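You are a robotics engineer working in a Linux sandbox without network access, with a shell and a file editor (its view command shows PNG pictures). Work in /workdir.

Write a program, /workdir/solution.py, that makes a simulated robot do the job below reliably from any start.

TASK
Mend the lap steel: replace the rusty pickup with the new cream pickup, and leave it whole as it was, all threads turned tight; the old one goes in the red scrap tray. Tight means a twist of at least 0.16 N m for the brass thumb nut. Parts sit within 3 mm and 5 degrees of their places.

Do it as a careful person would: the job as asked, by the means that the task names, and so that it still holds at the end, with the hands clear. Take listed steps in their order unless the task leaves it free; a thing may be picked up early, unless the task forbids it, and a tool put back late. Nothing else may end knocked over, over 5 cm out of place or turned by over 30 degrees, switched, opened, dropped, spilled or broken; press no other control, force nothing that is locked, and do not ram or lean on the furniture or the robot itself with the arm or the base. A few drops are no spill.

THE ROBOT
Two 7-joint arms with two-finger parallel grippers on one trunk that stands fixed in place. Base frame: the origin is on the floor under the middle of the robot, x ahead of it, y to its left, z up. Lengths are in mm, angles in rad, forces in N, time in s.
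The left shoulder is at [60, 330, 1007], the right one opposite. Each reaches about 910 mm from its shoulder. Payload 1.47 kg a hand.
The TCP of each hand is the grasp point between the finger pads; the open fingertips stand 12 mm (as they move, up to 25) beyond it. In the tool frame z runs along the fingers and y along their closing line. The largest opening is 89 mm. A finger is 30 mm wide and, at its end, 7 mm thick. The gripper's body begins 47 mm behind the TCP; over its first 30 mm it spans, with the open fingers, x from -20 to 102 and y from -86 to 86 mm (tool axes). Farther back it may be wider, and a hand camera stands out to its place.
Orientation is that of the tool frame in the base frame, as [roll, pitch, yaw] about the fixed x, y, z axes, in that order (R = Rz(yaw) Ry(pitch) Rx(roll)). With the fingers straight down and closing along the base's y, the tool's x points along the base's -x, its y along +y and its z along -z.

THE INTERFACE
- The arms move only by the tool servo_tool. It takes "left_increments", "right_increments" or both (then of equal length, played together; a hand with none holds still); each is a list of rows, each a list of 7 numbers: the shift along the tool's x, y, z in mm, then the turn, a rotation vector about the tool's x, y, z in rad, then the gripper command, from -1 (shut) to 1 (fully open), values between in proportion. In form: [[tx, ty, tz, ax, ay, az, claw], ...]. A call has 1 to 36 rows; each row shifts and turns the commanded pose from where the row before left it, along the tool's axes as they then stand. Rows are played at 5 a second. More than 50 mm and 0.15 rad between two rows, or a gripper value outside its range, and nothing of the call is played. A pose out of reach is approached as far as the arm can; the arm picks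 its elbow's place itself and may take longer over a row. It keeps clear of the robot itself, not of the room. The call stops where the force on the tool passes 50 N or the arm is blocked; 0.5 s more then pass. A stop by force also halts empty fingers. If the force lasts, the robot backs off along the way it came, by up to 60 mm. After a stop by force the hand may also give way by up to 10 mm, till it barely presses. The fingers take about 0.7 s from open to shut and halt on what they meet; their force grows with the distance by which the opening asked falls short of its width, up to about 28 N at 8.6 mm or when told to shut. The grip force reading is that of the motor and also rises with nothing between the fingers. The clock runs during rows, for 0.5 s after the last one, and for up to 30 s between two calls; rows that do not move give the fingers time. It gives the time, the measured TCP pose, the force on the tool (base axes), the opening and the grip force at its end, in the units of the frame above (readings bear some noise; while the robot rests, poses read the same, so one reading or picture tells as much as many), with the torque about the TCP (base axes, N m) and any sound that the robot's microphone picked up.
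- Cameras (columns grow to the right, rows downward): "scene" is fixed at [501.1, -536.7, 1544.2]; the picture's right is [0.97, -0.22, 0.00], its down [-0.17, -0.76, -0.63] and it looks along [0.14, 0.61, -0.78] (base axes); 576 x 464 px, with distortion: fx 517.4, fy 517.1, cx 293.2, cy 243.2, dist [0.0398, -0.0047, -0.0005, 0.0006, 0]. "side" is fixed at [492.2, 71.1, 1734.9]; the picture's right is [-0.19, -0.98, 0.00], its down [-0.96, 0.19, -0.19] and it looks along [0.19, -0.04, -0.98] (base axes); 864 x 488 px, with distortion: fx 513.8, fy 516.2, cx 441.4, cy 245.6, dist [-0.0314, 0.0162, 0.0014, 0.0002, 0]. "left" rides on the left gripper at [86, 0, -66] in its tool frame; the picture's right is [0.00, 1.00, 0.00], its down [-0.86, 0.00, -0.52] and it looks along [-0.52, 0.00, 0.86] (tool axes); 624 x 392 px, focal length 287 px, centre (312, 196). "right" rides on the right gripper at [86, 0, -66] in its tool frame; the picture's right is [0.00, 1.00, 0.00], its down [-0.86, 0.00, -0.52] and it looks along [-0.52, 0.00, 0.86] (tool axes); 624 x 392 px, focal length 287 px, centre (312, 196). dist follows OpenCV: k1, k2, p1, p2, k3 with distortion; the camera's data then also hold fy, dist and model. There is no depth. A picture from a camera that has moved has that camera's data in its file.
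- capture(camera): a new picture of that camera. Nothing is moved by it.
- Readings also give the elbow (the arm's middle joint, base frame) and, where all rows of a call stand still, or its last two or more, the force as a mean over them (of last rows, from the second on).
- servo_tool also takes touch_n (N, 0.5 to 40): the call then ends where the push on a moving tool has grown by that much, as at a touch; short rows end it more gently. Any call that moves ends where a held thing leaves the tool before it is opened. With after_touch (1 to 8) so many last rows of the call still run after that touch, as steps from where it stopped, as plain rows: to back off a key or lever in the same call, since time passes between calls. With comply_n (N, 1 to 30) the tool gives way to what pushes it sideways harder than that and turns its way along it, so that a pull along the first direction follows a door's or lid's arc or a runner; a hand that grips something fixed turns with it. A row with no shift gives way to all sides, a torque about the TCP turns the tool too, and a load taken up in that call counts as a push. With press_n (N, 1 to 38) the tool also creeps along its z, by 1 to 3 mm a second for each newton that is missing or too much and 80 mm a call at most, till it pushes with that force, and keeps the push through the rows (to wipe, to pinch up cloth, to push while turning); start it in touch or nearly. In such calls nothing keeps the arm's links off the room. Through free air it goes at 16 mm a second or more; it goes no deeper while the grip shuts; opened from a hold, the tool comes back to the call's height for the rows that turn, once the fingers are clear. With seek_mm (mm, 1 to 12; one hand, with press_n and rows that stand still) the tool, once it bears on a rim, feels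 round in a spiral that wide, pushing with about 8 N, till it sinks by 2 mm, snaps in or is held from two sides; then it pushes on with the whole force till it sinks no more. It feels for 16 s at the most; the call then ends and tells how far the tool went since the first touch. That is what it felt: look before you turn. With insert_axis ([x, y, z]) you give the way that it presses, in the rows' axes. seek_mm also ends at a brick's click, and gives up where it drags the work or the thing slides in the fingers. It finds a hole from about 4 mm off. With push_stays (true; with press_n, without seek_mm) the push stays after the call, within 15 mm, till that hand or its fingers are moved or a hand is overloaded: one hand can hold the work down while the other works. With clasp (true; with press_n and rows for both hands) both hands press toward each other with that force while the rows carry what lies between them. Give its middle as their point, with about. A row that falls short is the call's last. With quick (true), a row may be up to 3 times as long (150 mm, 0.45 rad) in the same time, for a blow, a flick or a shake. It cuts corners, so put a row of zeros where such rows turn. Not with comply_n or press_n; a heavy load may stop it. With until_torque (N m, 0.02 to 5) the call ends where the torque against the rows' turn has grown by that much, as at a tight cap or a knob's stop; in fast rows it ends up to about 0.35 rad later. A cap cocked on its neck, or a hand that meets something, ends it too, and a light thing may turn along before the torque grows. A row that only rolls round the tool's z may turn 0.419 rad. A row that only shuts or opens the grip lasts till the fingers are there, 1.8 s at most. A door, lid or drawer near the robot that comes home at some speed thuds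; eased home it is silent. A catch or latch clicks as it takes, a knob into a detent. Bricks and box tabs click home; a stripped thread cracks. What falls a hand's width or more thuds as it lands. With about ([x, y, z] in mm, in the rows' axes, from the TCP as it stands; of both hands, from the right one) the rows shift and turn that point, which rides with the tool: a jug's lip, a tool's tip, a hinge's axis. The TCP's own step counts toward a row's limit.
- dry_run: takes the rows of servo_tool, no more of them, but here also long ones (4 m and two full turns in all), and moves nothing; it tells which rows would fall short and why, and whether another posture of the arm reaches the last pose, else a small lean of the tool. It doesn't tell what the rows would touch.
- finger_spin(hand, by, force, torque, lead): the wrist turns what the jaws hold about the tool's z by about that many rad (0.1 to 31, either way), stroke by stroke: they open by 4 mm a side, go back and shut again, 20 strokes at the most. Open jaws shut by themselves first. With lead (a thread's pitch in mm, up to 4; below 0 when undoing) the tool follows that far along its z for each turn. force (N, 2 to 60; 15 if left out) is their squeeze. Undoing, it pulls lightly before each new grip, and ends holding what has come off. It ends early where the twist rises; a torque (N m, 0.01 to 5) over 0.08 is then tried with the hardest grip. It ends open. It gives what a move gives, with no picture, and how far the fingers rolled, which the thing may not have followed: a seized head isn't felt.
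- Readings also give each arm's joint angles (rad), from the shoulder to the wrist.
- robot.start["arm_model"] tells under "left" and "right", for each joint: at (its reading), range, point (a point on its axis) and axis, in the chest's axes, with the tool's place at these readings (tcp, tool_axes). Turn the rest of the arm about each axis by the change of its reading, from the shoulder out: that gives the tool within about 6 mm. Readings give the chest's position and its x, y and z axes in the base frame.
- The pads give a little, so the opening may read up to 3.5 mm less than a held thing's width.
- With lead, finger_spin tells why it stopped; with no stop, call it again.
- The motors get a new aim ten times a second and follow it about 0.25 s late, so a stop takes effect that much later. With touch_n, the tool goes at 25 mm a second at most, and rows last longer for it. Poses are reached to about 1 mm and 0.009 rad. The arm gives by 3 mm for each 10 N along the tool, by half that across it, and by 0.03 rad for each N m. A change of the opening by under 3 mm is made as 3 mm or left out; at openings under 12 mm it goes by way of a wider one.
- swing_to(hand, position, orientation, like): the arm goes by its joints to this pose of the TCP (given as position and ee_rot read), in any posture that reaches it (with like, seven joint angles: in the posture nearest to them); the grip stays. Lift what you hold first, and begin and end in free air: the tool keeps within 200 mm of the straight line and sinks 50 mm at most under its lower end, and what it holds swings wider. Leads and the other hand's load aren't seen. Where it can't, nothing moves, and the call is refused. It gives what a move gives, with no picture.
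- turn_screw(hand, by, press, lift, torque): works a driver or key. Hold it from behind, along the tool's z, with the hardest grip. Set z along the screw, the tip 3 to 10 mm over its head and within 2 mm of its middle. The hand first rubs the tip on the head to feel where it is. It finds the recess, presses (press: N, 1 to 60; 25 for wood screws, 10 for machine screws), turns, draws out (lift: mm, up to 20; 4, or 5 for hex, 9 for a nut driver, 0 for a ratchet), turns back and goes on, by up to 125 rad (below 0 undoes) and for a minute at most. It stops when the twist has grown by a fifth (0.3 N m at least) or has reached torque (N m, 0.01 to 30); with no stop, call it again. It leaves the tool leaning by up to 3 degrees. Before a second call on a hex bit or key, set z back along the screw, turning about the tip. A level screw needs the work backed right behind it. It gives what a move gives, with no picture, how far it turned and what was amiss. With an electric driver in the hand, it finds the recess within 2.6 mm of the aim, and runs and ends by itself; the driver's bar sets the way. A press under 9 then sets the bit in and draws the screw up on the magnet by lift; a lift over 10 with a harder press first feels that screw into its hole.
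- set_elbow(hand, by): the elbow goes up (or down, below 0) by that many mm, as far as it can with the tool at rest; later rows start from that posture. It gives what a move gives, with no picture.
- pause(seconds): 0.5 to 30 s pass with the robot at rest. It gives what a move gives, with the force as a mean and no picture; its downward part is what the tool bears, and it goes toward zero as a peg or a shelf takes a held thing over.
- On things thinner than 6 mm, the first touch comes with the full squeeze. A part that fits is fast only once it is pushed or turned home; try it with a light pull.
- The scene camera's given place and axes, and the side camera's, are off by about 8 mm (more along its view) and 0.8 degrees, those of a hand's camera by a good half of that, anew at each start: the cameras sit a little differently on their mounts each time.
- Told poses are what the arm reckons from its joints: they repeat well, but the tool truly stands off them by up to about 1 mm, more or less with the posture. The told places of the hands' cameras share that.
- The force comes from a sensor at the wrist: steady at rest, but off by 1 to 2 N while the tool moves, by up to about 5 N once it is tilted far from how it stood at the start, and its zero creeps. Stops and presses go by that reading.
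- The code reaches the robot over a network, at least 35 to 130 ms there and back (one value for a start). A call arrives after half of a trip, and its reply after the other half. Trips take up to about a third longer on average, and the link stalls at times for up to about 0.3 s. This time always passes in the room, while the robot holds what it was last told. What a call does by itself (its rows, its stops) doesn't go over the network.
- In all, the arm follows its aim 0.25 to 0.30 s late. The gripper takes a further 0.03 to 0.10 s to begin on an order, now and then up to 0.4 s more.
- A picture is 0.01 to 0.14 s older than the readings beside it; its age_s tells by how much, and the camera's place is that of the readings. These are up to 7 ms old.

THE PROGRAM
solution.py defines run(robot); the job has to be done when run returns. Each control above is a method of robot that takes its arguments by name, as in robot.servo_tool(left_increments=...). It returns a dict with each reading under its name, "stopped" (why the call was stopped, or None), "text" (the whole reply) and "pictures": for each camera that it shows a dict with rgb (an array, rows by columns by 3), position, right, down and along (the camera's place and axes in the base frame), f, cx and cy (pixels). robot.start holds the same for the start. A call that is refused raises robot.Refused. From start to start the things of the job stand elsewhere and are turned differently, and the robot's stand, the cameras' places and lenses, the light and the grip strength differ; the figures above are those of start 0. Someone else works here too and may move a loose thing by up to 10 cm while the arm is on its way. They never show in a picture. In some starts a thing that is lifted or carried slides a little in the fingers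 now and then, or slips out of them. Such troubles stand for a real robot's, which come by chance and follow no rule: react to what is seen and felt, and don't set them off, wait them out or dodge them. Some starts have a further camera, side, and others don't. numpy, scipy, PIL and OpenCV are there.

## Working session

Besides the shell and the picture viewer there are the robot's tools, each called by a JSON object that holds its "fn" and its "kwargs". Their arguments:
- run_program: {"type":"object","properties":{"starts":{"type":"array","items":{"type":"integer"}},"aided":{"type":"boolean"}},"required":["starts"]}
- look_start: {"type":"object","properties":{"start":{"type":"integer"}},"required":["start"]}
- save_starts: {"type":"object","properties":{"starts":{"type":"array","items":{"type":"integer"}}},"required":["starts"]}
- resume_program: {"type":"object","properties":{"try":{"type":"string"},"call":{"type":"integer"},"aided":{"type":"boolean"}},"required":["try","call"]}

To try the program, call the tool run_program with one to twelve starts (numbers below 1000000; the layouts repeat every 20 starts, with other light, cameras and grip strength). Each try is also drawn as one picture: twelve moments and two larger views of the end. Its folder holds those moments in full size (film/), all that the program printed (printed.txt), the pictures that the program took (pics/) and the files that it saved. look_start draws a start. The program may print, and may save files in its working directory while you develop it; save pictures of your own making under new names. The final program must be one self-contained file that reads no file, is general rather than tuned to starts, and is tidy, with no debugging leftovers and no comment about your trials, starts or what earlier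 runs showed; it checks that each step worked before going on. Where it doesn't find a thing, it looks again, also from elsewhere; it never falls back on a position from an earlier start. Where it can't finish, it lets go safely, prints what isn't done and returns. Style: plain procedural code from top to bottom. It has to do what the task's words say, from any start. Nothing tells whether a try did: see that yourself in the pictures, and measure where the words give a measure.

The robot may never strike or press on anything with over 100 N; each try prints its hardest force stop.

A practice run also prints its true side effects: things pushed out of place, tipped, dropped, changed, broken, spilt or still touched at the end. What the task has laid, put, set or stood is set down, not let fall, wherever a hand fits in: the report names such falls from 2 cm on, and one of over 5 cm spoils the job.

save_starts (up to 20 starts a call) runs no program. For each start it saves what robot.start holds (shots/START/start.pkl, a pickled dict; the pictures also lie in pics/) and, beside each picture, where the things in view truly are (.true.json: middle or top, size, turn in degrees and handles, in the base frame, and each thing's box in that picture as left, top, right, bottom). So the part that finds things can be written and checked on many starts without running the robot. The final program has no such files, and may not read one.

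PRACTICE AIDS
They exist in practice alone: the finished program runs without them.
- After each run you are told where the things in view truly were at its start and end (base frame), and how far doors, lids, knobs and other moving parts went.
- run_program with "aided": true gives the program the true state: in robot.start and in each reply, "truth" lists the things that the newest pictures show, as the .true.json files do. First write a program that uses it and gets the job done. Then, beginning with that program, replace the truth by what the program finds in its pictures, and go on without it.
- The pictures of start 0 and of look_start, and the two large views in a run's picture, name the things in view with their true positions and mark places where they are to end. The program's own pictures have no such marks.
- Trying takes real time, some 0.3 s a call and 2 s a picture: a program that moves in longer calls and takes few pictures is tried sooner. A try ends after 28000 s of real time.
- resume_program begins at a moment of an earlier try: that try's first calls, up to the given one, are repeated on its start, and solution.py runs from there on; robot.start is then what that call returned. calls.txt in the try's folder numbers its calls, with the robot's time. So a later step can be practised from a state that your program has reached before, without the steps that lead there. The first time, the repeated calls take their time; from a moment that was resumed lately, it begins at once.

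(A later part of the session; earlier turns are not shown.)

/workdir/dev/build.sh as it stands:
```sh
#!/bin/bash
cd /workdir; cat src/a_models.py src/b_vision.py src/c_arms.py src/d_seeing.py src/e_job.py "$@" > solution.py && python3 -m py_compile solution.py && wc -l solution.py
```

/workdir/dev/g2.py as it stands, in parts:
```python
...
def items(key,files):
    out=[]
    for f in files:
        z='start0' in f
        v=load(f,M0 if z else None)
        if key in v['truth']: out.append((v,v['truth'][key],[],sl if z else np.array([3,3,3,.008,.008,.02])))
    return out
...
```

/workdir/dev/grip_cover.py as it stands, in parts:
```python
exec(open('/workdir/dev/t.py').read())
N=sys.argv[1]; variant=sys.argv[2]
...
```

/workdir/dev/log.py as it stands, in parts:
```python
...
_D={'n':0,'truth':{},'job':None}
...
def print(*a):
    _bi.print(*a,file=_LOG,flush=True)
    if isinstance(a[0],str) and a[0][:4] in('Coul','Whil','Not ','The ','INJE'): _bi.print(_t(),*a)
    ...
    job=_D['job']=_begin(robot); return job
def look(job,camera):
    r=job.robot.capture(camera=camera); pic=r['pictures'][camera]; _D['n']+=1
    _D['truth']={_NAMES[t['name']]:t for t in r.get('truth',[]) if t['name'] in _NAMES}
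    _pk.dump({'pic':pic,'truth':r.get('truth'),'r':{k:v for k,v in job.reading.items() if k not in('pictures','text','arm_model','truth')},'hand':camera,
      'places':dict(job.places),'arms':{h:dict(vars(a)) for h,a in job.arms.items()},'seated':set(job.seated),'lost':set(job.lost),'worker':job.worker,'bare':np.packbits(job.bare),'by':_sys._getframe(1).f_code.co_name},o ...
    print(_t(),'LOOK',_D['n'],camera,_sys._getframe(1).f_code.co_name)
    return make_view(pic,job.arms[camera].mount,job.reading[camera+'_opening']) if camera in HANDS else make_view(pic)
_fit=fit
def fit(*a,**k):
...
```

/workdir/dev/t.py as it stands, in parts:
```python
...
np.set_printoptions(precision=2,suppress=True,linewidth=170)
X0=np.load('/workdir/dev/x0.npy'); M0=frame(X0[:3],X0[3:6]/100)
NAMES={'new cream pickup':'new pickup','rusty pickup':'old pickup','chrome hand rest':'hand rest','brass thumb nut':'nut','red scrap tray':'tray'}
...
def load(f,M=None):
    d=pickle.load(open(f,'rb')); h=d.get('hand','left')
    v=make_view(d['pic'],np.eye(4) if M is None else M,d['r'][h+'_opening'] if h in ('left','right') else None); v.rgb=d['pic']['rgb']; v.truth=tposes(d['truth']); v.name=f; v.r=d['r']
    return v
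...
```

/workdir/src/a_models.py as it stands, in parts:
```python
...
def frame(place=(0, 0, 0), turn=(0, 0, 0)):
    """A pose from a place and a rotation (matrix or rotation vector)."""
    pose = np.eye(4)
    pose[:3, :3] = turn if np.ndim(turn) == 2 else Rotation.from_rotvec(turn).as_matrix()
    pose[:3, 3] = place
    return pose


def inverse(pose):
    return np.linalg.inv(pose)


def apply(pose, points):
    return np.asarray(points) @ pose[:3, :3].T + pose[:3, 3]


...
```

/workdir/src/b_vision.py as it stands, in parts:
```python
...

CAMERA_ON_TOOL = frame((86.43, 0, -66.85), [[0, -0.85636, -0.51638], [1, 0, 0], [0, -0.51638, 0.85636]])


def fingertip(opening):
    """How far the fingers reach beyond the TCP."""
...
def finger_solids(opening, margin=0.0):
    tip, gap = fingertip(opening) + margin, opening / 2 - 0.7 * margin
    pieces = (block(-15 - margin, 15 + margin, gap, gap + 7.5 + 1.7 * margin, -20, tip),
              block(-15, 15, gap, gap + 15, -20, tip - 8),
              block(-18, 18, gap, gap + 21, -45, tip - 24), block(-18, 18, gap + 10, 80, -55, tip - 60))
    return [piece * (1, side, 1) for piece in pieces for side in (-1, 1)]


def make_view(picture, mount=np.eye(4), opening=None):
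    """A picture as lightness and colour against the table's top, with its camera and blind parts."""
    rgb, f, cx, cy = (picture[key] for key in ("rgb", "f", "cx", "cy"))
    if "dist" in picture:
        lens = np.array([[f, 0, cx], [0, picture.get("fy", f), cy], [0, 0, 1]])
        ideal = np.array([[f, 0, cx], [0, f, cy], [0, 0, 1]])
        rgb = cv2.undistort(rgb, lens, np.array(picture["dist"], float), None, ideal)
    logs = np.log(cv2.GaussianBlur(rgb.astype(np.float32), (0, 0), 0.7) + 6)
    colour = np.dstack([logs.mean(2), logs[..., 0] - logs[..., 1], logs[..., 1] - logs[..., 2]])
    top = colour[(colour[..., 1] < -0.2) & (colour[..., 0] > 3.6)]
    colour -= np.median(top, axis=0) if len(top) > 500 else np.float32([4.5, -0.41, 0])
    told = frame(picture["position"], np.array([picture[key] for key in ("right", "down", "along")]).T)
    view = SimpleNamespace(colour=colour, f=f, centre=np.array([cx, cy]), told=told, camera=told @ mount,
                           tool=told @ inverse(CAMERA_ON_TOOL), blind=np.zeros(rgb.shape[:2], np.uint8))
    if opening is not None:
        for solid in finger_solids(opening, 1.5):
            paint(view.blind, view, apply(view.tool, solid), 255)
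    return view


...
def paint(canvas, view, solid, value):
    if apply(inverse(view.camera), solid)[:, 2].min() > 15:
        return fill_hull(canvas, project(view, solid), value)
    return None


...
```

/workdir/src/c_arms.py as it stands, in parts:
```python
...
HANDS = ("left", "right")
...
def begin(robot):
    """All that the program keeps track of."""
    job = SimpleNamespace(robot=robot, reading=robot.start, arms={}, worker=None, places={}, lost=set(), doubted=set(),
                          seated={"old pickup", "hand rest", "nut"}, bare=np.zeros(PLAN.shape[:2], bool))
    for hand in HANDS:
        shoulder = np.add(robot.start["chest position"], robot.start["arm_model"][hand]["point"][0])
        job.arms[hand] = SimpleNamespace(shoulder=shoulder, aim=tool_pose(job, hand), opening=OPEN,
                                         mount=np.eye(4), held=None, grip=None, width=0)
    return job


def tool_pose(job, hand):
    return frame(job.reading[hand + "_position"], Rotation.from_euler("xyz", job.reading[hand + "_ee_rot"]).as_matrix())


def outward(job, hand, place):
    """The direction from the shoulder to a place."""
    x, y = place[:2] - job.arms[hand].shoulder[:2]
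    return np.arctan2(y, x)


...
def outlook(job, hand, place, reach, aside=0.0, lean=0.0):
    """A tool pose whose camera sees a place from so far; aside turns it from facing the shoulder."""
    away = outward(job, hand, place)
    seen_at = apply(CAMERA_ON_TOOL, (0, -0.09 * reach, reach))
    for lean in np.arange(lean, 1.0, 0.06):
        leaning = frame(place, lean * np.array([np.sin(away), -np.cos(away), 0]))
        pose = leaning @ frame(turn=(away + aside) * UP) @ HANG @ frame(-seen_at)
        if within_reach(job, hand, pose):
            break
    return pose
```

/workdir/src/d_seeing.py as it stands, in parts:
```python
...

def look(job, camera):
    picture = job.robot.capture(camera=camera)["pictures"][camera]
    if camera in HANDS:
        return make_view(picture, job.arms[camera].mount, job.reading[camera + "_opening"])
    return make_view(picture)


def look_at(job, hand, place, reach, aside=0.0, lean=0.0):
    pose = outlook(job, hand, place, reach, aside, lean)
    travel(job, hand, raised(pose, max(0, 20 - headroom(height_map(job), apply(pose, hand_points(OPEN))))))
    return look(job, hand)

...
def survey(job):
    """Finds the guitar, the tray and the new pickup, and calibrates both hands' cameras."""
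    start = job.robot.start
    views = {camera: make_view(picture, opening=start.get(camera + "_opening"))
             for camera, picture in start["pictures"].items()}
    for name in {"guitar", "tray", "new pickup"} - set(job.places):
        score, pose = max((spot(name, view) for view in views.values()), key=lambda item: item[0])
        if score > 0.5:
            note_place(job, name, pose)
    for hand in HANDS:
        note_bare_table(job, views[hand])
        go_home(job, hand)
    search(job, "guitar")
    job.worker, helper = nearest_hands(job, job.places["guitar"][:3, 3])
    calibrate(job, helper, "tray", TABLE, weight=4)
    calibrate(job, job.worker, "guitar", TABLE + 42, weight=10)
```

```bash
cd /workdir; cp -r src good/src_pre_cam; python3 - <<'EOF'
def sub(p,old,new):
    s=open(p).read(); assert s.count(old)==1,(p,old,s.count(old)); open(p,'w').write(s.replace(old,new))
B,C,D='src/b_vision.py','src/c_arms.py','src/d_seeing.py'
sub(B,'''CAMERA_ON_TOOL = frame((86.43, 0, -66.85), [[0, -0.85636, -0.51638], [1, 0, 0], [0, -0.51638, 0.85636]])


''','')
sub(B,'''def make_view(picture, mount=np.eye(4), opening=None):
    """A picture as lightness and colour against the table's top, with its camera and blind parts."""''','''def make_view(picture):
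    """A picture as lightness and colour against the table's top, with its camera's pose as it is told."""''')
sub(B,'''    view = SimpleNamespace(colour=colour, f=f, centre=np.array([cx, cy]), told=told, camera=told @ mount,
                           tool=told @ inverse(CAMERA_ON_TOOL), blind=np.zeros(rgb.shape[:2], np.uint8))
    if opening is not None:
        for solid in finger_solids(opening, 1.5):
            paint(view.blind, view, apply(view.tool, solid), 255)
    return view
''','''    return SimpleNamespace(colour=colour, f=f, centre=np.array([cx, cy]), told=told, camera=told,
                           blind=np.zeros(rgb.shape[:2], np.uint8))
''')
sub(C,'''                                         mount=np.eye(4), held=None, grip=None, width=0)''','''                                         camera_readings=[], mount=np.eye(4), held=None, grip=None, width=0)''')
sub(C,'''def outward(job, hand, place):''','''def camera_on_tool(job, hand):
    """The hand camera's told pose in the tool's frame: a mean, since one reading of the tool is coarse."""
    return np.mean(job.arms[hand].camera_readings, axis=0)


def outward(job, hand, place):''')
sub(C,"apply(CAMERA_ON_TOOL, (0,","apply(camera_on_tool(job, hand), (0,")
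sub(D,'''def look(job, camera):
    picture = job.robot.capture(camera=camera)["pictures"][camera]
    if camera in HANDS:
        return make_view(picture, job.arms[camera].mount, job.reading[camera + "_opening"])
    return make_view(picture)
''','''def look(job, camera):
    """A new view. That of a hand's camera also knows the tool's pose, and is blind behind the fingers."""
    view = make_view(job.robot.capture(camera=camera)["pictures"][camera])
    if camera in HANDS:
        arm = job.arms[camera]
        arm.camera_readings.append(inverse(tool_pose(job, camera)) @ view.told)
        view.camera, view.tool = view.told @ arm.mount, view.told @ inverse(camera_on_tool(job, camera))
        for solid in finger_solids(job.reading[camera + "_opening"], 1.5):
            paint(view.blind, view, apply(view.tool, solid), 255)
    return view
''')
sub(D,'''    start = job.robot.start
    views = {camera: make_view(picture, opening=start.get(camera + "_opening"))
             for camera, picture in start["pictures"].items()}
''','''    views = {camera: look(job, camera) for camera in job.robot.start["pictures"]}
''')
# dev tools
sub('dev/log.py','''def look(job,camera):
    r=job.robot.capture(camera=camera); pic=r['pictures'][camera]; _D['n']+=1
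''','''_look=look
def look(job,camera):
    r=job.robot.capture(camera=camera); pic=r['pictures'][camera]; _D['n']+=1
    if _D['n']==1: print('capture gives',sorted(r))
''')
sub('dev/log.py','''    return make_view(pic,job.arms[camera].mount,job.reading[camera+'_opening']) if camera in HANDS else make_view(pic)
''','''    return _look(SimpleNamespace(**{**vars(job),'robot':SimpleNamespace(capture=lambda camera:r)}),camera)
''')
sub('dev/t.py','''    v=make_view(d['pic'],np.eye(4) if M is None else M,d['r'][h+'_opening'] if h in ('left','right') else None); v.rgb''','''    arm=SimpleNamespace(mount=np.eye(4) if M is None else M,camera_readings=list(d.get('arms',{}).get(h,{}).get('camera_readings',[CAMERA_ON_TOOL]*50)))
    v=look(SimpleNamespace(arms={h:arm},reading=d['r'],robot=SimpleNamespace(capture=lambda camera:{'pictures':{h:d['pic']}})),h); v.rgb''')
sub('dev/t.py','''X0=np.load''','''CAMERA_ON_TOOL = frame((86.43, 0, -66.85), [[0, -0.85636, -0.51638], [1, 0, 0], [0, -0.51638, 0.85636]])
X0=np.load''')
EOF
grep -n CAMERA_ON_TOOL src/*; dev/build.sh; for r in 046_start223 046_start224 049_start246; do echo $r; grep -E "SPIN.*lead': -1|comes_away|fit nut" runs/$r/log.txt | head -24 | cut -c1-170; done
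```

```text
1490 solution.py
046_start223
       fit nut [671.1 198.7 784.3  -0.2  -0.1  -0. ] moved 0.2 sup 0.88 merit 72 marks -1.00 col 0.78 | true [671.0, 200.0, 784.0] -90.0 0
  138 SPIN {'by': -31.0, 'lead': -1} [ 670.1  198.9  836.3 -179.3   -0.1  167.9] -15.708 op 35.5 None
       fit nut [671.4 198.4 785.8  -0.1  -0.2   0.1] moved 1.0 sup 0.98 merit 90 marks -1.00 col 0.87 | true [671.0, 200.0, 786.0] 90.0 0
  214 SPIN {'by': -24.540300981205466, 'lead': -1} [ 670.9  198.9  837.6 -179.    -0.2  168. ] -15.708 op 35.5 None
       fit nut [671.1 198.3 788.4  -0.1  -0.1   0.1] moved 0.4 sup 0.98 merit 91 marks -1.00 col 0.87 | true [671.0, 200.0, 789.0] -90.0 0
  258 SPIN {'by': -9.525436814244662, 'lead': -1} [ 670.7  198.5  843.5 -179.7   -0.1  158.3] -9.25 op 23.5 it has come off its thread and is still held
       fit nut [ 670.8  198.7  789.8    0.2   -0.1 -169. ] moved 1.7 sup 0.76 merit 69 marks -1.00 col 0.88 | true [671.0, 200.0, 790.0] 80.0 0
       fit nut [ 670.9  198.5  789.7    0.6   -0.  -163.9] moved 1.6 sup 0.77 merit 73 marks -1.00 col 0.88 | true [671.0, 200.0, 790.0] 80.0 0
       fit nut [670.7 198.5 789.5   0.3   0.5 101. ] moved 10.5 sup 0.77 merit 70 marks -1.00 col 0.88 | true [671.0, 200.0, 790.0] 80.0 0
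       fit nut [670.8 198.5 789.6  -0.5   0.1   0.9] moved 6.2 sup 0.77 merit 72 marks -1.00 col 0.88 | true [671.0, 200.0, 790.0] 80.0 0
       fit nut [670.7 198.5 789.7   0.6   0.1 158.4] moved 1.6 sup 0.78 merit 72 marks -1.00 col 0.88 | true [671.0, 200.0, 790.0] 80.0 0
       fit nut [ 670.6  198.3  789.8    0.2   -0.1 -169.2] moved 0.4 sup 0.97 merit 61 marks -1.00 col 0.84 | true [671.0, 200.0, 790.0] 80.0 0
       fit nut [670.8 198.6 790.1  -0.3  -0.1  -0.1] moved 0.5 sup 0.96 merit 87 marks -1.00 col 0.83 | true [671.0, 200.0, 790.0] 80.0 0
  343 SPIN {'by': -5.0, 'lead': -1} [671.  199.1 839.5 180.   -0.1   1.8] -3.002 op 35.5 it turns too hard, or the strokes slip, at about 0.40 N m
       fit nut [670.9 198.5 790.3  -0.1   0.1   0.1] moved 0.5 sup 0.94 merit 83 marks -1.00 col 0.79 | true [671.0, 200.0, 790.0] 77.0 0
  348 comes_away left [670.6 198.6 840.3] F [-0.3  0.9  0.2] M [0.02, 0.05, 0.0] op 23.5 27.6 stopped in row 4 (left hand): the force 
       fit nut [670.8 198.2 790.6   0.    0.1   0.1] moved 0.1 sup 0.95 merit 86 marks -1.00 col 0.81 | true [671.0, 199.0, 790.0] 77.0 0
  390 SPIN {'by': -5.0, 'lead': -1} [670.4 199.  840.9 179.9   0.3 -17.8] -3.246 op 35.5 it turns too hard, or the strokes slip, at about 0.38 N m
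       fit nut [670.4 198.7 790.   -0.2  -0.1  -0. ] moved 0.4 sup 0.91 merit 78 marks -1.00 col 0.82 | true [671.0, 200.0, 790.0] -124.0 0
  394 comes_away left [670.1 199.  839.7] F [-0.7 -0.2  0.1] M [0.04, 0.08, -0.01] op 23.5 27.6 stopped in row 5 (left hand): the force 
       fit nut [670.4 198.4 789.9  -0.2  -0.1  -0. ] moved 0.1 sup 0.90 merit 77 marks -1.00 col 0.80 | true [671.0, 200.0, 790.0] -124.0 0
  415 SPIN {'by': -5.0, 'lead': -1} [ 670.4  197.7  843.1 -179.8    0.2  162.4] -3.159 op 23.5 it has come off its thread and is still held
       fit nut [670.6 197.4 807.5   0.1   0.1 162.4] moved 0.5 sup 0.96 merit 52 marks -1.00 col 0.91 | true [669.0, 199.0, 809.0] -119.0 0
       fit nut [670.6 197.4 807.5   0.1  -0.  162.4] moved 0.5 sup 0.96 merit 52 marks -1.00 col 0.91 | true [669.0, 199.0, 809.0] -119.0 0
046_start224
       fit nut [671.3 299.8 784.3  -0.2  -0.2  -0.3] moved 0.2 sup 0.84 merit 55 marks -1.00 col 0.76 | true [671.0, 300.0, 784.0] -90.0 0
  132 SPIN {'by': -31.0, 'lead': -1} [671.3 299.4 837.2 179.4   0.6 177. ] -15.708 op 35.6 None
       fit nut [672.  299.6 786.1  -0.   -0.1  -0.2] moved 1.6 sup 0.97 merit 76 marks -1.00 col 0.87 | true [671.0, 300.0, 786.0] 90.0 0
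  207 SPIN {'by': -26.087458087373367, 'lead': -1} [670.9 299.7 838.9 179.6   0.3 177.4] -15.708 op 35.6 None
       fit nut [671.9 299.7 788.6  -0.   -0.1  -0.2] moved 0.8 sup 0.99 merit 77 marks -1.00 col 0.86 | true [671.0, 300.0, 789.0] -89.0 0
  269 SPIN {'by': -11.37094842052863, 'lead': -1} [ 670.5  300.5  841.4 -179.7    0.5  108.6] -11.38 op 35.6 None
       fit nut [671.1 299.6 789.9   0.4   0.1  -0.3] moved 0.6 sup 0.96 merit 75 marks -1.00 col 0.81 | true [671.0, 300.0, 790.0] -157.0 0
       fit nut [669.8 299.5 790.6  -0.2   0.  -31.4] moved 1.9 sup 0.74 merit 61 marks -1.00 col 0.86 | true [669.0, 300.0, 790.0] 179.0 0
       fit nut [669.2 299.4 790.3  -1.2   0.7 -34.2] moved 4.3 sup 0.76 merit 65 marks -1.00 col 0.86 | true [669.0, 300.0, 790.0] 179.0 0
       fit nut [669.4 299.4 790.3  -0.6   0.9  -0.7] moved 6.3 sup 0.72 merit 55 marks -1.00 col 0.86 | true [669.0, 300.0, 790.0] 179.0 0
       fit nut [669.3 299.6 790.5   1.   -0.2 108.9] moved 5.2 sup 0.72 merit 56 marks -1.00 col 0.86 | true [669.0, 300.0, 790.0] 179.0 0
       fit nut [669.9 299.9 790.5  -0.2   0.  -31.4] moved 0.4 sup 0.93 merit 51 marks -1.00 col 0.82 | true [669.0, 300.0, 790.0] 179.0 0
       fit nut [669.5 300.  790.1  -0.2   0.   -0.2] moved 0.2 sup 0.91 merit 67 marks -1.00 col 0.82 | true [669.0, 300.0, 790.0] 179.0 0
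  347 SPIN {'by': -5.0, 'lead': -1} [ 669.4  299.8  839.5 -179.9    0.1   47.3] -3.508 op 35.6 it turns too hard, or the strokes slip, at about 0.41 N m
       fit nut [669.1 299.7 790.2  -0.1   0.1  -0.2] moved 0.3 sup 0.93 merit 68 marks -1.00 col 0.78 | true [669.0, 300.0, 790.0] -3.0 0
  351 comes_away left [669.6 299.8 839.7] F [ 0.2  0.  -0.4] M [0.07, -0.09, 0.0] op 23.9 27.7 stopped in row 4 (left hand): the force 
       fit nut [669.1 299.8 790.5  -0.2   0.2  -0.2] moved 0.4 sup 0.90 merit 64 marks -1.00 col 0.78 | true [669.0, 300.0, 790.0] -4.0 0
  362 SPIN {'by': -6.71496327391216, 'lead': -1} [ 668.8  299.7  844.2 -179.9    0.1  177.1] -2.269 op 23.7 it has come off its thread and is still held
       fit nut [577.3 378.1 780.7   0.1   0.3   5.2] moved 1.0 sup 0.96 merit 44 marks -1.00 col 0.84 | true [578.0, 378.0, 781.0] -46.0 0
       fit nut [575.5 377.9 778.5   0.1  -0.    5.3] moved 3.7 sup 0.96 merit 42 marks -1.00 col 0.86 | true [578.0, 378.0, 781.0] -46.0 0
       fit nut [578.5 377.4 739.7   0.1   0.2   5.2] moved 0.2 sup 0.93 merit 52 marks -1.00 col 0.78 | true [579.0, 378.0, 740.0] -46.0 0
       fit nut [578.3 377.9 739.6   0.1   0.2   5.2] moved 0.6 sup 0.95 merit 54 marks -1.00 col 0.77 | true [579.0, 378.0, 740.0] -46.0 0
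       fit nut [578.  378.  753.9   0.2   0.7   5.1] moved 0.7 sup 0.94 merit 42 marks -1.00 col 0.78 | true [579.0, 378.0, 754.0] -46.0 0
       fit nut [576.6 377.8 752.2   0.    0.3   5.2] moved 2.6 sup 0.96 merit 44 marks -1.00 col 0.80 | true [579.0, 378.0, 754.0] -46.0 0
049_start246
       fit nut [671.  199.3 784.   -0.3   0.    0.2] moved 0.1 sup 0.90 merit 70 marks -1.00 col 0.75 | true [671.0, 200.0, 784.0] -90.0 0
  130 SPIN {'by': -31.0, 'lead': -1} [ 671.4  199.7  836.1 -179.6   -0.2  167.6] -15.708 op 35.7 None
       fit nut [671.7 199.3 786.3   0.1  -0.2   0.4] moved 0.4 sup 0.92 merit 73 marks -1.00 col 0.86 | true [671.0, 200.0, 786.0] 90.0 0
  204 SPIN {'by': -27.20286276664467, 'lead': -1} [ 671.5  199.9  839.5 -179.8    0.2  167.5] -15.708 op 35.7 None
       fit nut [671.6 199.5 788.6   0.   -0.1   0.4] moved 1.4 sup 0.95 merit 78 marks -1.00 col 0.86 | true [671.0, 200.0, 789.0] -91.0 0
  283 SPIN {'by': -12.794337762983094, 'lead': -1} [ 670.6  199.9  840.1 -179.8    0.2   -0.3] -12.793 op 35.7 None
       fit nut [671.  199.7 790.1  -0.2  -0.1   0.3] moved 0.3 sup 0.92 merit 74 marks -1.00 col 0.81 | true [671.0, 200.0, 790.0] -99.0 0
  287 comes_away left [671.1 199.6 840.3] F [-0.6  0.  -0.2] M [0.06, -0.07, -0.02] op 23.7 28.0 stopped in row 5 (left hand): the force 
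       fit nut [671.2 199.2 790.4  -0.1  -0.1   0.4] moved 0.2 sup 0.92 merit 73 marks -1.00 col 0.80 | true [671.0, 200.0, 790.0] -100.0 0
  327 SPIN {'by': -5.0, 'lead': -1} [671.1 200.  840.4 179.9  -0.6 -16.6] -3.526 op 35.7 it turns too hard, or the strokes slip, at about 0.39 N m
       fit nut [670.9 200.  789.9  -0.3  -0.1   0.2] moved 0.2 sup 0.94 merit 74 marks -1.00 col 0.80 | true [671.0, 200.0, 790.0] 59.0 0
  331 comes_away left [671.2 200.  839.5] F [-0.5 -0.3  0.2] M [0.04, -0.05, -0.01] op 23.7 27.8 stopped in row 5 (left hand): the force 
       fit nut [670.9 199.9 790.   -0.2  -0.    0.2] moved 0.4 sup 0.89 merit 69 marks -1.00 col 0.81 | true [671.0, 200.0, 790.0] 59.0 0
  343 SPIN {'by': -5.0, 'lead': -1} [669.8 199.9 844.3 179.9   0.2 163.2] -3.142 op 23.7 it has come off its thread and is still held
       fit nut [568.4 269.9 772.6   0.    0.5  -6.4] moved 7.3 sup 0.89 merit 37 marks -1.00 col 0.79 | true [568.0, 270.0, 772.0] 72.0 0
       fit nut [566.2 270.1 769.9  -0.1   0.2  -6.4] moved 10.4 sup 0.96 merit 45 marks -1.00 col 0.82 | true [568.0, 270.0, 772.0] 72.0 0
       fit nut [569.  269.6 740.9  -0.1   0.7  -6.9] moved 0.4 sup 0.93 merit 50 marks -1.00 col 0.80 | true [569.0, 270.0, 740.0] 72.0 0
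       fit nut [568.8 269.5 740.7  -0.1   0.7  -6.9] moved 0.3 sup 0.90 merit 49 marks -1.00 col 0.79 | true [569.0, 270.0, 740.0] 72.0 0
       fit nut [568.7 269.9 754.2   0.    0.8  -7.1] moved 0.8 sup 0.92 merit 45 marks -1.00 col 0.82 | true [569.0, 270.0, 754.0] 72.0 0
       fit nut [567.2 270.  752.6  -0.1   0.5  -7.1] moved 2.9 sup 0.93 merit 47 marks -1.00 col 0.84 | true [569.0, 270.0, 754.0] 72.0 0
       fit nut [674.3 199.9 800.6  -0.3   0.4 -11.6] moved 0.3 sup 0.98 merit 50 marks -1.00 col 0.82 | true [675.0, 200.0, 800.0] 67.0 1
       fit nut [673.9 199.9 800.2  -0.4   0.5 -11.6] moved 0.8 sup 1.00 merit 51 marks -1.00 col 0.82 | true [675.0, 200.0, 800.0] 67.0 1
       fit nut [674.7 200.2 789.3  -0.1  -0.3   0. ] moved 0.7 sup 0.94 merit 79 marks -1.00 col 0.86 | true [674.0, 201.0, 789.0] -105.0 0
       fit nut [674.5 200.2 786.9   0.1  -0.2   0.1] moved 0.3 sup 0.92 merit 74 marks -1.00 col 0.86 | true [674.0, 201.0, 787.0] 65.0 0
```

{"fn": "save_starts", "kwargs": {"starts": [1000,1001,1002,1003,1004,1005,1006,1007,1008,1009,1010,1011,1012,1013,1014,1015,1016,1017,1018,1019]}}

```text
shots/1000: start.pkl, pics/000_scene.true.json, pics/000_right.true.json, pics/000_left.true.json, pics/000_side.true.json
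shots/1001: start.pkl, pics/000_scene.true.json, pics/000_right.true.json, pics/000_left.true.json, pics/000_side.true.json
shots/1002: start.pkl, pics/000_scene.true.json, pics/000_right.true.json, pics/000_left.true.json, pics/000_side.true.json
shots/1003: start.pkl, pics/000_scene.true.json, pics/000_right.true.json, pics/000_left.true.json, pics/000_side.true.json
shots/1004: start.pkl, pics/000_scene.true.json, pics/000_right.true.json, pics/000_left.true.json, pics/000_side.true.json
shots/1005: start.pkl, pics/000_scene.true.json, pics/000_right.true.json, pics/000_left.true.json, pics/000_side.true.json
shots/1006: start.pkl, pics/000_scene.true.json, pics/000_right.true.json, pics/000_left.true.json, pics/000_side.true.json
shots/1007: start.pkl, pics/000_scene.true.json, pics/000_right.true.json, pics/000_left.true.json, pics/000_side.true.json
shots/1008: start.pkl, pics/000_scene.true.json, pics/000_right.true.json, pics/000_left.true.json, pics/000_side.true.json
shots/1009: start.pkl, pics/000_scene.true.json, pics/000_right.true.json, pics/000_left.true.json, pics/000_side.true.json
shots/1010: start.pkl, pics/000_scene.true.json, pics/000_right.true.json, pics/000_left.true.json, pics/000_side.true.json
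shots/1011: start.pkl, pics/000_scene.true.json, pics/000_right.true.json, pics/000_left.true.json, pics/000_side.true.json
shots/1012: start.pkl, pics/000_scene.true.json, pics/000_right.true.json, pics/000_left.true.json, pics/000_side.true.json
shots/1013: start.pkl, pics/000_scene.true.json, pics/000_right.true.json, pics/000_left.true.json, pics/000_side.true.json
shots/1014: start.pkl, pics/000_scene.true.json, pics/000_right.true.json, pics/000_left.true.json, pics/000_side.true.json
shots/1015: start.pkl, pics/000_scene.true.json, pics/000_right.true.json, pics/000_left.true.json, pics/000_side.true.json
shots/1016: start.pkl, pics/000_scene.true.json, pics/000_right.true.json, pics/000_left.true.json, pics/000_side.true.json
shots/1017: start.pkl, pics/000_scene.true.json, pics/000_right.true.json, pics/000_left.true.json, pics/000_side.true.json
shots/1018: start.pkl, pics/000_scene.true.json, pics/000_right.true.json, pics/000_left.true.json, pics/000_side.true.json
shots/1019: start.pkl, pics/000_scene.true.json, pics/000_right.true.json, pics/000_left.true.json, pics/000_side.true.json
```

{"fn": "save_starts", "kwargs": {"starts": [1020,1021,1022,1023,1024,1025,1026,1027,1028,1029,1030,1031,1032,1033,1034,1035,1036,1037,1038,1039]}}

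```text
shots/1020: start.pkl, pics/000_scene.true.json, pics/000_right.true.json, pics/000_left.true.json, pics/000_side.true.json
shots/1021: start.pkl, pics/000_scene.true.json, pics/000_right.true.json, pics/000_left.true.json, pics/000_side.true.json
shots/1022: start.pkl, pics/000_scene.true.json, pics/000_right.true.json, pics/000_left.true.json, pics/000_side.true.json
shots/1023: start.pkl, pics/000_scene.true.json, pics/000_right.true.json, pics/000_left.true.json, pics/000_side.true.json
shots/1024: start.pkl, pics/000_scene.true.json, pics/000_right.true.json, pics/000_left.true.json, pics/000_side.true.json
shots/1025: start.pkl, pics/000_scene.true.json, pics/000_right.true.json, pics/000_left.true.json, pics/000_side.true.json
shots/1026: start.pkl, pics/000_scene.true.json, pics/000_right.true.json, pics/000_left.true.json, pics/000_side.true.json
shots/1027: start.pkl, pics/000_scene.true.json, pics/000_right.true.json, pics/000_left.true.json, pics/000_side.true.json
shots/1028: start.pkl, pics/000_scene.true.json, pics/000_right.true.json, pics/000_left.true.json, pics/000_side.true.json
shots/1029: start.pkl, pics/000_scene.true.json, pics/000_right.true.json, pics/000_left.true.json, pics/000_side.true.json
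shots/1030: start.pkl, pics/000_scene.true.json, pics/000_right.true.json, pics/000_left.true.json, pics/000_side.true.json
shots/1031: start.pkl, pics/000_scene.true.json, pics/000_right.true.json, pics/000_left.true.json, pics/000_side.true.json
shots/1032: start.pkl, pics/000_scene.true.json, pics/000_right.true.json, pics/000_left.true.json, pics/000_side.true.json
shots/1033: start.pkl, pics/000_scene.true.json, pics/000_right.true.json, pics/000_left.true.json, pics/000_side.true.json
shots/1034: start.pkl, pics/000_scene.true.json, pics/000_right.true.json, pics/000_left.true.json, pics/000_side.true.json
shots/1035: start.pkl, pics/000_scene.true.json, pics/000_right.true.json, pics/000_left.true.json, pics/000_side.true.json
shots/1036: start.pkl, pics/000_scene.true.json, pics/000_right.true.json, pics/000_left.true.json, pics/000_side.true.json
shots/1037: start.pkl, pics/000_scene.true.json, pics/000_right.true.json, pics/000_left.true.json, pics/000_side.true.json
shots/1038: start.pkl, pics/000_scene.true.json, pics/000_right.true.json, pics/000_left.true.json, pics/000_side.true.json
shots/1039: start.pkl, pics/000_scene.true.json, pics/000_right.true.json, pics/000_left.true.json, pics/000_side.true.json
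```

{"fn": "save_starts", "kwargs": {"starts": [1040,1041,1042,1043,1044,1045,1046,1047,1048,1049,1050,1051,1052,1053,1054,1055,1056,1057,1058,1059]}}

```text
shots/1040: start.pkl, pics/000_scene.true.json, pics/000_right.true.json, pics/000_left.true.json, pics/000_side.true.json
shots/1041: start.pkl, pics/000_scene.true.json, pics/000_right.true.json, pics/000_left.true.json, pics/000_side.true.json
shots/1042: start.pkl, pics/000_scene.true.json, pics/000_right.true.json, pics/000_left.true.json, pics/000_side.true.json
shots/1043: start.pkl, pics/000_scene.true.json, pics/000_right.true.json, pics/000_left.true.json, pics/000_side.true.json
shots/1044: start.pkl, pics/000_scene.true.json, pics/000_right.true.json, pics/000_left.true.json, pics/000_side.true.json
shots/1045: start.pkl, pics/000_scene.true.json, pics/000_right.true.json, pics/000_left.true.json, pics/000_side.true.json
shots/1046: start.pkl, pics/000_scene.true.json, pics/000_right.true.json, pics/000_left.true.json, pics/000_side.true.json
shots/1047: start.pkl, pics/000_scene.true.json, pics/000_right.true.json, pics/000_left.true.json, pics/000_side.true.json
shots/1048: start.pkl, pics/000_scene.true.json, pics/000_right.true.json, pics/000_left.true.json, pics/000_side.true.json
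shots/1049: start.pkl, pics/000_scene.true.json, pics/000_right.true.json, pics/000_left.true.json, pics/000_side.true.json
shots/1050: start.pkl, pics/000_scene.true.json, pics/000_right.true.json, pics/000_left.true.json, pics/000_side.true.json
shots/1051: start.pkl, pics/000_scene.true.json, pics/000_right.true.json, pics/000_left.true.json, pics/000_side.true.json
shots/1052: start.pkl, pics/000_scene.true.json, pics/000_right.true.json, pics/000_left.true.json, pics/000_side.true.json
shots/1053: start.pkl, pics/000_scene.true.json, pics/000_right.true.json, pics/000_left.true.json, pics/000_side.true.json
shots/1054: start.pkl, pics/000_scene.true.json, pics/000_right.true.json, pics/000_left.true.json, pics/000_side.true.json
shots/1055: start.pkl, pics/000_scene.true.json, pics/000_right.true.json, pics/000_left.true.json, pics/000_side.true.json
shots/1056: start.pkl, pics/000_scene.true.json, pics/000_right.true.json, pics/000_left.true.json, pics/000_side.true.json
shots/1057: start.pkl, pics/000_scene.true.json, pics/000_right.true.json, pics/000_left.true.json, pics/000_side.true.json
shots/1058: start.pkl, pics/000_scene.true.json, pics/000_right.true.json, pics/000_left.true.json, pics/000_side.true.json
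shots/1059: start.pkl, pics/000_scene.true.json, pics/000_right.true.json, pics/000_left.true.json, pics/000_side.true.json
```

{"fn": "save_starts", "kwargs": {"starts": [1060,1061,1062,1063,1064,1065,1066,1067,1068,1069,1070,1071,1072,1073,1074,1075,1076,1077,1078,1079]}}

```text
shots/1060: start.pkl, pics/000_scene.true.json, pics/000_right.true.json, pics/000_left.true.json, pics/000_side.true.json
shots/1061: start.pkl, pics/000_scene.true.json, pics/000_right.true.json, pics/000_left.true.json, pics/000_side.true.json
shots/1062: start.pkl, pics/000_scene.true.json, pics/000_right.true.json, pics/000_left.true.json, pics/000_side.true.json
shots/1063: start.pkl, pics/000_scene.true.json, pics/000_right.true.json, pics/000_left.true.json, pics/000_side.true.json
shots/1064: start.pkl, pics/000_scene.true.json, pics/000_right.true.json, pics/000_left.true.json, pics/000_side.true.json
shots/1065: start.pkl, pics/000_scene.true.json, pics/000_right.true.json, pics/000_left.true.json, pics/000_side.true.json
shots/1066: start.pkl, pics/000_scene.true.json, pics/000_right.true.json, pics/000_left.true.json, pics/000_side.true.json
shots/1067: start.pkl, pics/000_scene.true.json, pics/000_right.true.json, pics/000_left.true.json, pics/000_side.true.json
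shots/1068: start.pkl, pics/000_scene.true.json, pics/000_right.true.json, pics/000_left.true.json, pics/000_side.true.json
shots/1069: start.pkl, pics/000_scene.true.json, pics/000_right.true.json, pics/000_left.true.json, pics/000_side.true.json
shots/1070: start.pkl, pics/000_scene.true.json, pics/000_right.true.json, pics/000_left.true.json, pics/000_side.true.json
shots/1071: start.pkl, pics/000_scene.true.json, pics/000_right.true.json, pics/000_left.true.json, pics/000_side.true.json
shots/1072: start.pkl, pics/000_scene.true.json, pics/000_right.true.json, pics/000_left.true.json, pics/000_side.true.json
shots/1073: start.pkl, pics/000_scene.true.json, pics/000_right.true.json, pics/000_left.true.json, pics/000_side.true.json
shots/1074: start.pkl, pics/000_scene.true.json, pics/000_right.true.json, pics/000_left.true.json, pics/000_side.true.json
shots/1075: start.pkl, pics/000_scene.true.json, pics/000_right.true.json, pics/000_left.true.json, pics/000_side.true.json
shots/1076: start.pkl, pics/000_scene.true.json, pics/000_right.true.json, pics/000_left.true.json, pics/000_side.true.json
shots/1077: start.pkl, pics/000_scene.true.json, pics/000_right.true.json, pics/000_left.true.json, pics/000_side.true.json
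shots/1078: start.pkl, pics/000_scene.true.json, pics/000_right.true.json, pics/000_left.true.json, pics/000_side.true.json
shots/1079: start.pkl, pics/000_scene.true.json, pics/000_right.true.json, pics/000_left.true.json, pics/000_side.true.json
```

{"fn": "save_starts", "kwargs": {"starts": [1080,1081,1082,1083,1084,1085,1086,1087,1088,1089,1090,1091,1092,1093,1094,1095,1096,1097,1098,1099]}}

```text
shots/1080: start.pkl, pics/000_scene.true.json, pics/000_right.true.json, pics/000_left.true.json, pics/000_side.true.json
shots/1081: start.pkl, pics/000_scene.true.json, pics/000_right.true.json, pics/000_left.true.json, pics/000_side.true.json
shots/1082: start.pkl, pics/000_scene.true.json, pics/000_right.true.json, pics/000_left.true.json, pics/000_side.true.json
shots/1083: start.pkl, pics/000_scene.true.json, pics/000_right.true.json, pics/000_left.true.json, pics/000_side.true.json
shots/1084: start.pkl, pics/000_scene.true.json, pics/000_right.true.json, pics/000_left.true.json, pics/000_side.true.json
shots/1085: start.pkl, pics/000_scene.true.json, pics/000_right.true.json, pics/000_left.true.json, pics/000_side.true.json
shots/1086: start.pkl, pics/000_scene.true.json, pics/000_right.true.json, pics/000_left.true.json, pics/000_side.true.json
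shots/1087: start.pkl, pics/000_scene.true.json, pics/000_right.true.json, pics/000_left.true.json, pics/000_side.true.json
shots/1088: start.pkl, pics/000_scene.true.json, pics/000_right.true.json, pics/000_left.true.json, pics/000_side.true.json
shots/1089: start.pkl, pics/000_scene.true.json, pics/000_right.true.json, pics/000_left.true.json, pics/000_side.true.json
shots/1090: start.pkl, pics/000_scene.true.json, pics/000_right.true.json, pics/000_left.true.json, pics/000_side.true.json
shots/1091: start.pkl, pics/000_scene.true.json, pics/000_right.true.json, pics/000_left.true.json, pics/000_side.true.json
shots/1092: start.pkl, pics/000_scene.true.json, pics/000_right.true.json, pics/000_left.true.json, pics/000_side.true.json
shots/1093: start.pkl, pics/000_scene.true.json, pics/000_right.true.json, pics/000_left.true.json, pics/000_side.true.json
shots/1094: start.pkl, pics/000_scene.true.json, pics/000_right.true.json, pics/000_left.true.json, pics/000_side.true.json
shots/1095: start.pkl, pics/000_scene.true.json, pics/000_right.true.json, pics/000_left.true.json, pics/000_side.true.json
shots/1096: start.pkl, pics/000_scene.true.json, pics/000_right.true.json, pics/000_left.true.json, pics/000_side.true.json
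shots/1097: start.pkl, pics/000_scene.true.json, pics/000_right.true.json, pics/000_left.true.json, pics/000_side.true.json
shots/1098: start.pkl, pics/000_scene.true.json, pics/000_right.true.json, pics/000_left.true.json, pics/000_side.true.json
shots/1099: start.pkl, pics/000_scene.true.json, pics/000_right.true.json, pics/000_left.true.json, pics/000_side.true.json
```

```bash
cd /workdir; ls; wc -l src/*.py solution.py; cat dev/build.sh; cat dev/t.py; cat dev/log.py
```

```text
__pycache__
dev
good
pics
runs
shots
solution.py
src
src_v1
start0
tool_sum.py
v
   202 src/a_models.py
   217 src/b_vision.py
   209 src/c_arms.py
   361 src/d_seeing.py
   501 src/e_job.py
  1490 solution.py
  2980 total
#!/bin/bash
cd /workdir; cat src/a_models.py src/b_vision.py src/c_arms.py src/d_seeing.py src/e_job.py "$@" > solution.py && python3 -m py_compile solution.py && wc -l solution.py
import sys,pickle,glob,json,time
for _f in sorted(glob.glob('/workdir/src/*.py')): exec(open(_f).read())
np.set_printoptions(precision=2,suppress=True,linewidth=170)
CAMERA_ON_TOOL = frame((86.43, 0, -66.85), [[0, -0.85636, -0.51638], [1, 0, 0], [0, -0.51638, 0.85636]])
X0=np.load('/workdir/dev/x0.npy'); M0=frame(X0[:3],X0[3:6]/100)
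NAMES={'new cream pickup':'new pickup','rusty pickup':'old pickup','chrome hand rest':'hand rest','brass thumb nut':'nut','red scrap tray':'tray'}
def tool_of(r,h='left'): return frame(r[h+'_position'],Rotation.from_euler('xyz',r[h+'_ee_rot']).as_matrix())
def tposes(truth):
    out={}
    for t in truth or []:
        if t['name'] in NAMES:
            out[NAMES[t['name']]]=frame([*t['centre'][:2],t['foot_top_z'][0]],[0,0,np.radians(t['yaw']+(0 if t['name']=='red scrap tray' else 90))])
    return out
def load(f,M=None):
    d=pickle.load(open(f,'rb')); h=d.get('hand','left')
    arm=SimpleNamespace(mount=np.eye(4) if M is None else M,camera_readings=list(d.get('arms',{}).get(h,{}).get('camera_readings',[CAMERA_ON_TOOL]*50)))
    v=look(SimpleNamespace(arms={h:arm},reading=d['r'],robot=SimpleNamespace(capture=lambda camera:{'pictures':{h:d['pic']}})),h); v.rgb=d['pic']['rgb']; v.truth=tposes(d['truth']); v.name=f; v.r=d['r']
    return v
def draw(v,fits,s=2,txt=''):
    im=cv2.resize(v.rgb[:,:,::-1],None,fx=s,fy=s,interpolation=cv2.INTER_CUBIC)
    c,_=cv2.findContours(cv2.resize(v.blind,None,fx=s,fy=s),cv2.RETR_LIST,cv2.CHAIN_APPROX_NONE); cv2.drawContours(im,c,-1,(255,0,255),1)
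    for name,f in fits:
        P=edge_points(THINGS[name].shape,f.pose,v)[0]
        for Q,col in ((P,(0,0,255)),(getattr(f,'points',P[:0]),(0,255,0))):
            for a in project(v,apply(f.pose,Q)): cv2.circle(im,tuple(np.round((a+0.5)*s-0.5).astype(int)),1,col,-1 if s>1 else 1)
    cv2.putText(im,v.name[-24:]+' '+txt,(5,16),0,0.5,(0,255,255),1)
    return im
def sheet(ims,cols,out='/workdir/v/m1.png'):
    H=max(i.shape[0] for i in ims);W=max(i.shape[1] for i in ims)
    ims=[cv2.copyMakeBorder(i,0,H-i.shape[0],0,W-i.shape[1],0) for i in ims]
    while len(ims)%cols: ims.append(ims[0]*0)
    cv2.imwrite(out,np.vstack([np.hstack(ims[r:r+cols]) for r in range(0,len(ims),cols)]))
def desc(T): return np.r_[T[:3,3],np.degrees(Rotation.from_matrix(T[:3,:3]).as_euler('xyz'))]
def job_of(f):
    d=pickle.load(open(f,'rb'))
    job=SimpleNamespace(places=d['places'],lost=d['lost'],doubted=set(),seated=d['seated'],worker=d['worker'],reading=d['r'],arms={h:SimpleNamespace(**a) for h,a in d['arms'].items()},bare=np.unpackbits(d['bare'])[:PLAN[...,0].size].reshape(PLAN.shape[:2])>0)
    h=d['hand']; return job,load(f,job.arms[h].mount if h in HANDS else None),h


# ======== DEV LOGGING ========
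import pickle as _pk, sys as _sys
np.set_printoptions(precision=1, suppress=True, linewidth=200)
_D={'n':0,'truth':{},'job':None}
import builtins as _bi
_LOG=open('log.txt','w')
def print(*a):
    _bi.print(*a,file=_LOG,flush=True)
    if isinstance(a[0],str) and a[0][:4] in('Coul','Whil','Not ','The ','INJE'): _bi.print(_t(),*a)
_NAMES={'new cream pickup':'new pickup','rusty pickup':'old pickup','chrome hand rest':'hand rest','brass thumb nut':'nut','red scrap tray':'tray'}
def _d(T): return np.r_[T[:3,3],np.degrees(Rotation.from_matrix(T[:3,:3]).as_euler('xyz'))]
def _t(): return '%5.0f'%_D['job'].reading['t']
_begin=begin
def begin(robot):
    job=_D['job']=_begin(robot); return job
_look=look
def look(job,camera):
    r=job.robot.capture(camera=camera); pic=r['pictures'][camera]; _D['n']+=1
    if _D['n']==1: print('capture gives',sorted(r))
    _D['truth']={_NAMES[t['name']]:t for t in r.get('truth',[]) if t['name'] in _NAMES}
    _pk.dump({'pic':pic,'truth':r.get('truth'),'r':{k:v for k,v in job.reading.items() if k not in('pictures','text','arm_model','truth')},'hand':camera,
      'places':dict(job.places),'arms':{h:dict(vars(a)) for h,a in job.arms.items()},'seated':set(job.seated),'lost':set(job.lost),'worker':job.worker,'bare':np.packbits(job.bare),'by':_sys._getframe(1).f_code.co_name},open('p%03d.pkl'%_D['n'],'wb'))
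    print(_t(),'LOOK',_D['n'],camera,_sys._getframe(1).f_code.co_name)
    return _look(SimpleNamespace(**{**vars(job),'robot':SimpleNamespace(capture=lambda camera:r)}),camera)
_fit=fit
def fit(*a,**k):
    _D['fit']=_fit(*a,**k); return _D['fit']
_cs=colour_share
def colour_share(*a):
    _D['cs']=_cs(*a); return _D['cs']
_match=match
def match(job,name,view,guess,slack,axes=np.eye(3)):
    _D['cs']=-1; f=_match(job,name,view,guess,slack,axes); g=_D['fit']; t=_D['truth'].get(name)
    m=getattr(g,'marks',[])
    print('      ','fit' if f else 'NO ',name,_d(g.pose),'moved %.1f sup %.2f merit %d marks %.2f col %.2f'%(distance(guess,g.pose),g.support,g.merit,np.mean(m) if len(m) else -1,_D['cs']),'| true %s %s %s'%(t['centre'][:2]+t['foot_top_z'][:1],t['yaw'],t['tilt']) if t else '')
    return f
_follow=follow
def follow(job,hand,poses,opening=None,**o):
    try: return _follow(job,hand,poses,opening,**o)
    finally:
        r=job.reading; who=_sys._getframe(1).f_code.co_name
        if who=='move': who=_sys._getframe(2).f_code.co_name
        if r['stopped'] or who in('holds_twist','set_jaws','carry'):
            print(_t(),who,hand,np.array(r[hand+'_position']),'F',np.array(r[hand+'_ft_force']),'Mz',r[hand+'_moment'][2],'op',r[hand+'_opening'],r[hand+'_gripper_force'],'j7 %.1f'%r[hand+'_joint angles'][6],(r['stopped'] or '')[:60 if 'touch_n' in o and 'as was asked' in (r['stopped'] or '') else 300],{k:v for k,v in r.items() if 'sound' in k or 'heard' in k} or '')
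_spin=spin
def spin(job,hand,**o):
    s=_spin(job,hand,**o); r=job.reading; print(_t(),'SPIN',o,_d(job.arms[hand].aim),r.get('fingers rolled'),'op',r[hand+'_opening'],s); return s
_lower=lower
def lower(job,hand,pose):
    g=_lower(job,hand,pose); print(_t(),'LOWER',job.arms[hand].held,'gap %.1f'%g,'aside',(job.places[job.arms[hand].held]-pose)[:2,3]); return g
_cal=calibrate
def calibrate(job,hand,name,h,weight):
    _cal(job,hand,name,h,weight); m=job.arms[hand].mount; print(_t(),'MOUNT',m[:3,3],rotation_vector(m)*1000,name,_d(job.places[name]),'cost %.0f'%_D['cost'])
_ls=least_squares
def least_squares(*a,**k):
    r=_ls(*a,**k); _D['cost']=r.cost; return r
_att=attempt
def attempt(job,what,*a):
    print(_t(),'STEP',what); return _att(job,what,*a)
_any=any_grip
def any_grip(job,name):
    import time; t=time.process_time(); r=_any(job,name); print(_t(),'ANYGRIP',name,_d(job.places[name]),r[0],_d(r[1]),r[2],'%.1fs'%(time.process_time()-t)); return r
_hunt=hunt
def hunt(job,name,views,maps,lie=None):
    r=_hunt(job,name,views,maps,lie); print(_t(),'HUNT',name,len(views),lie,*[_d(p) for p in r[:2]]); return r
_pin=pin_down
def pin_down(job,name,views):
    r=_pin(job,name,views); t=_D['truth'].get(name); print(_t(),'PINNED',name,r is not None and (middle(name,r),np.degrees(tilt(r)).round()),t and (t['centre'],t['tilt'])); return r
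_sq=square_grip
def square_grip(job,hand,name,poses,most):
    r=_sq(job,hand,name,poses,most); print(_t(),'SQUARE',hand,name,None if r is None else _d(r)); return r
_gh=go_home
def go_home(job,hand):
    t=job.reading['t']; j0=job.reading[hand+'_joint angles']; p0=job.reading[hand+'_position']; _gh(job,hand)
    if job.reading['t']>t: print(_t(),'HOME',hand,'%.1fs'%(job.reading['t']-t),p0,j0,'->',job.reading[hand+'_joint angles'])
TRIES=3
```

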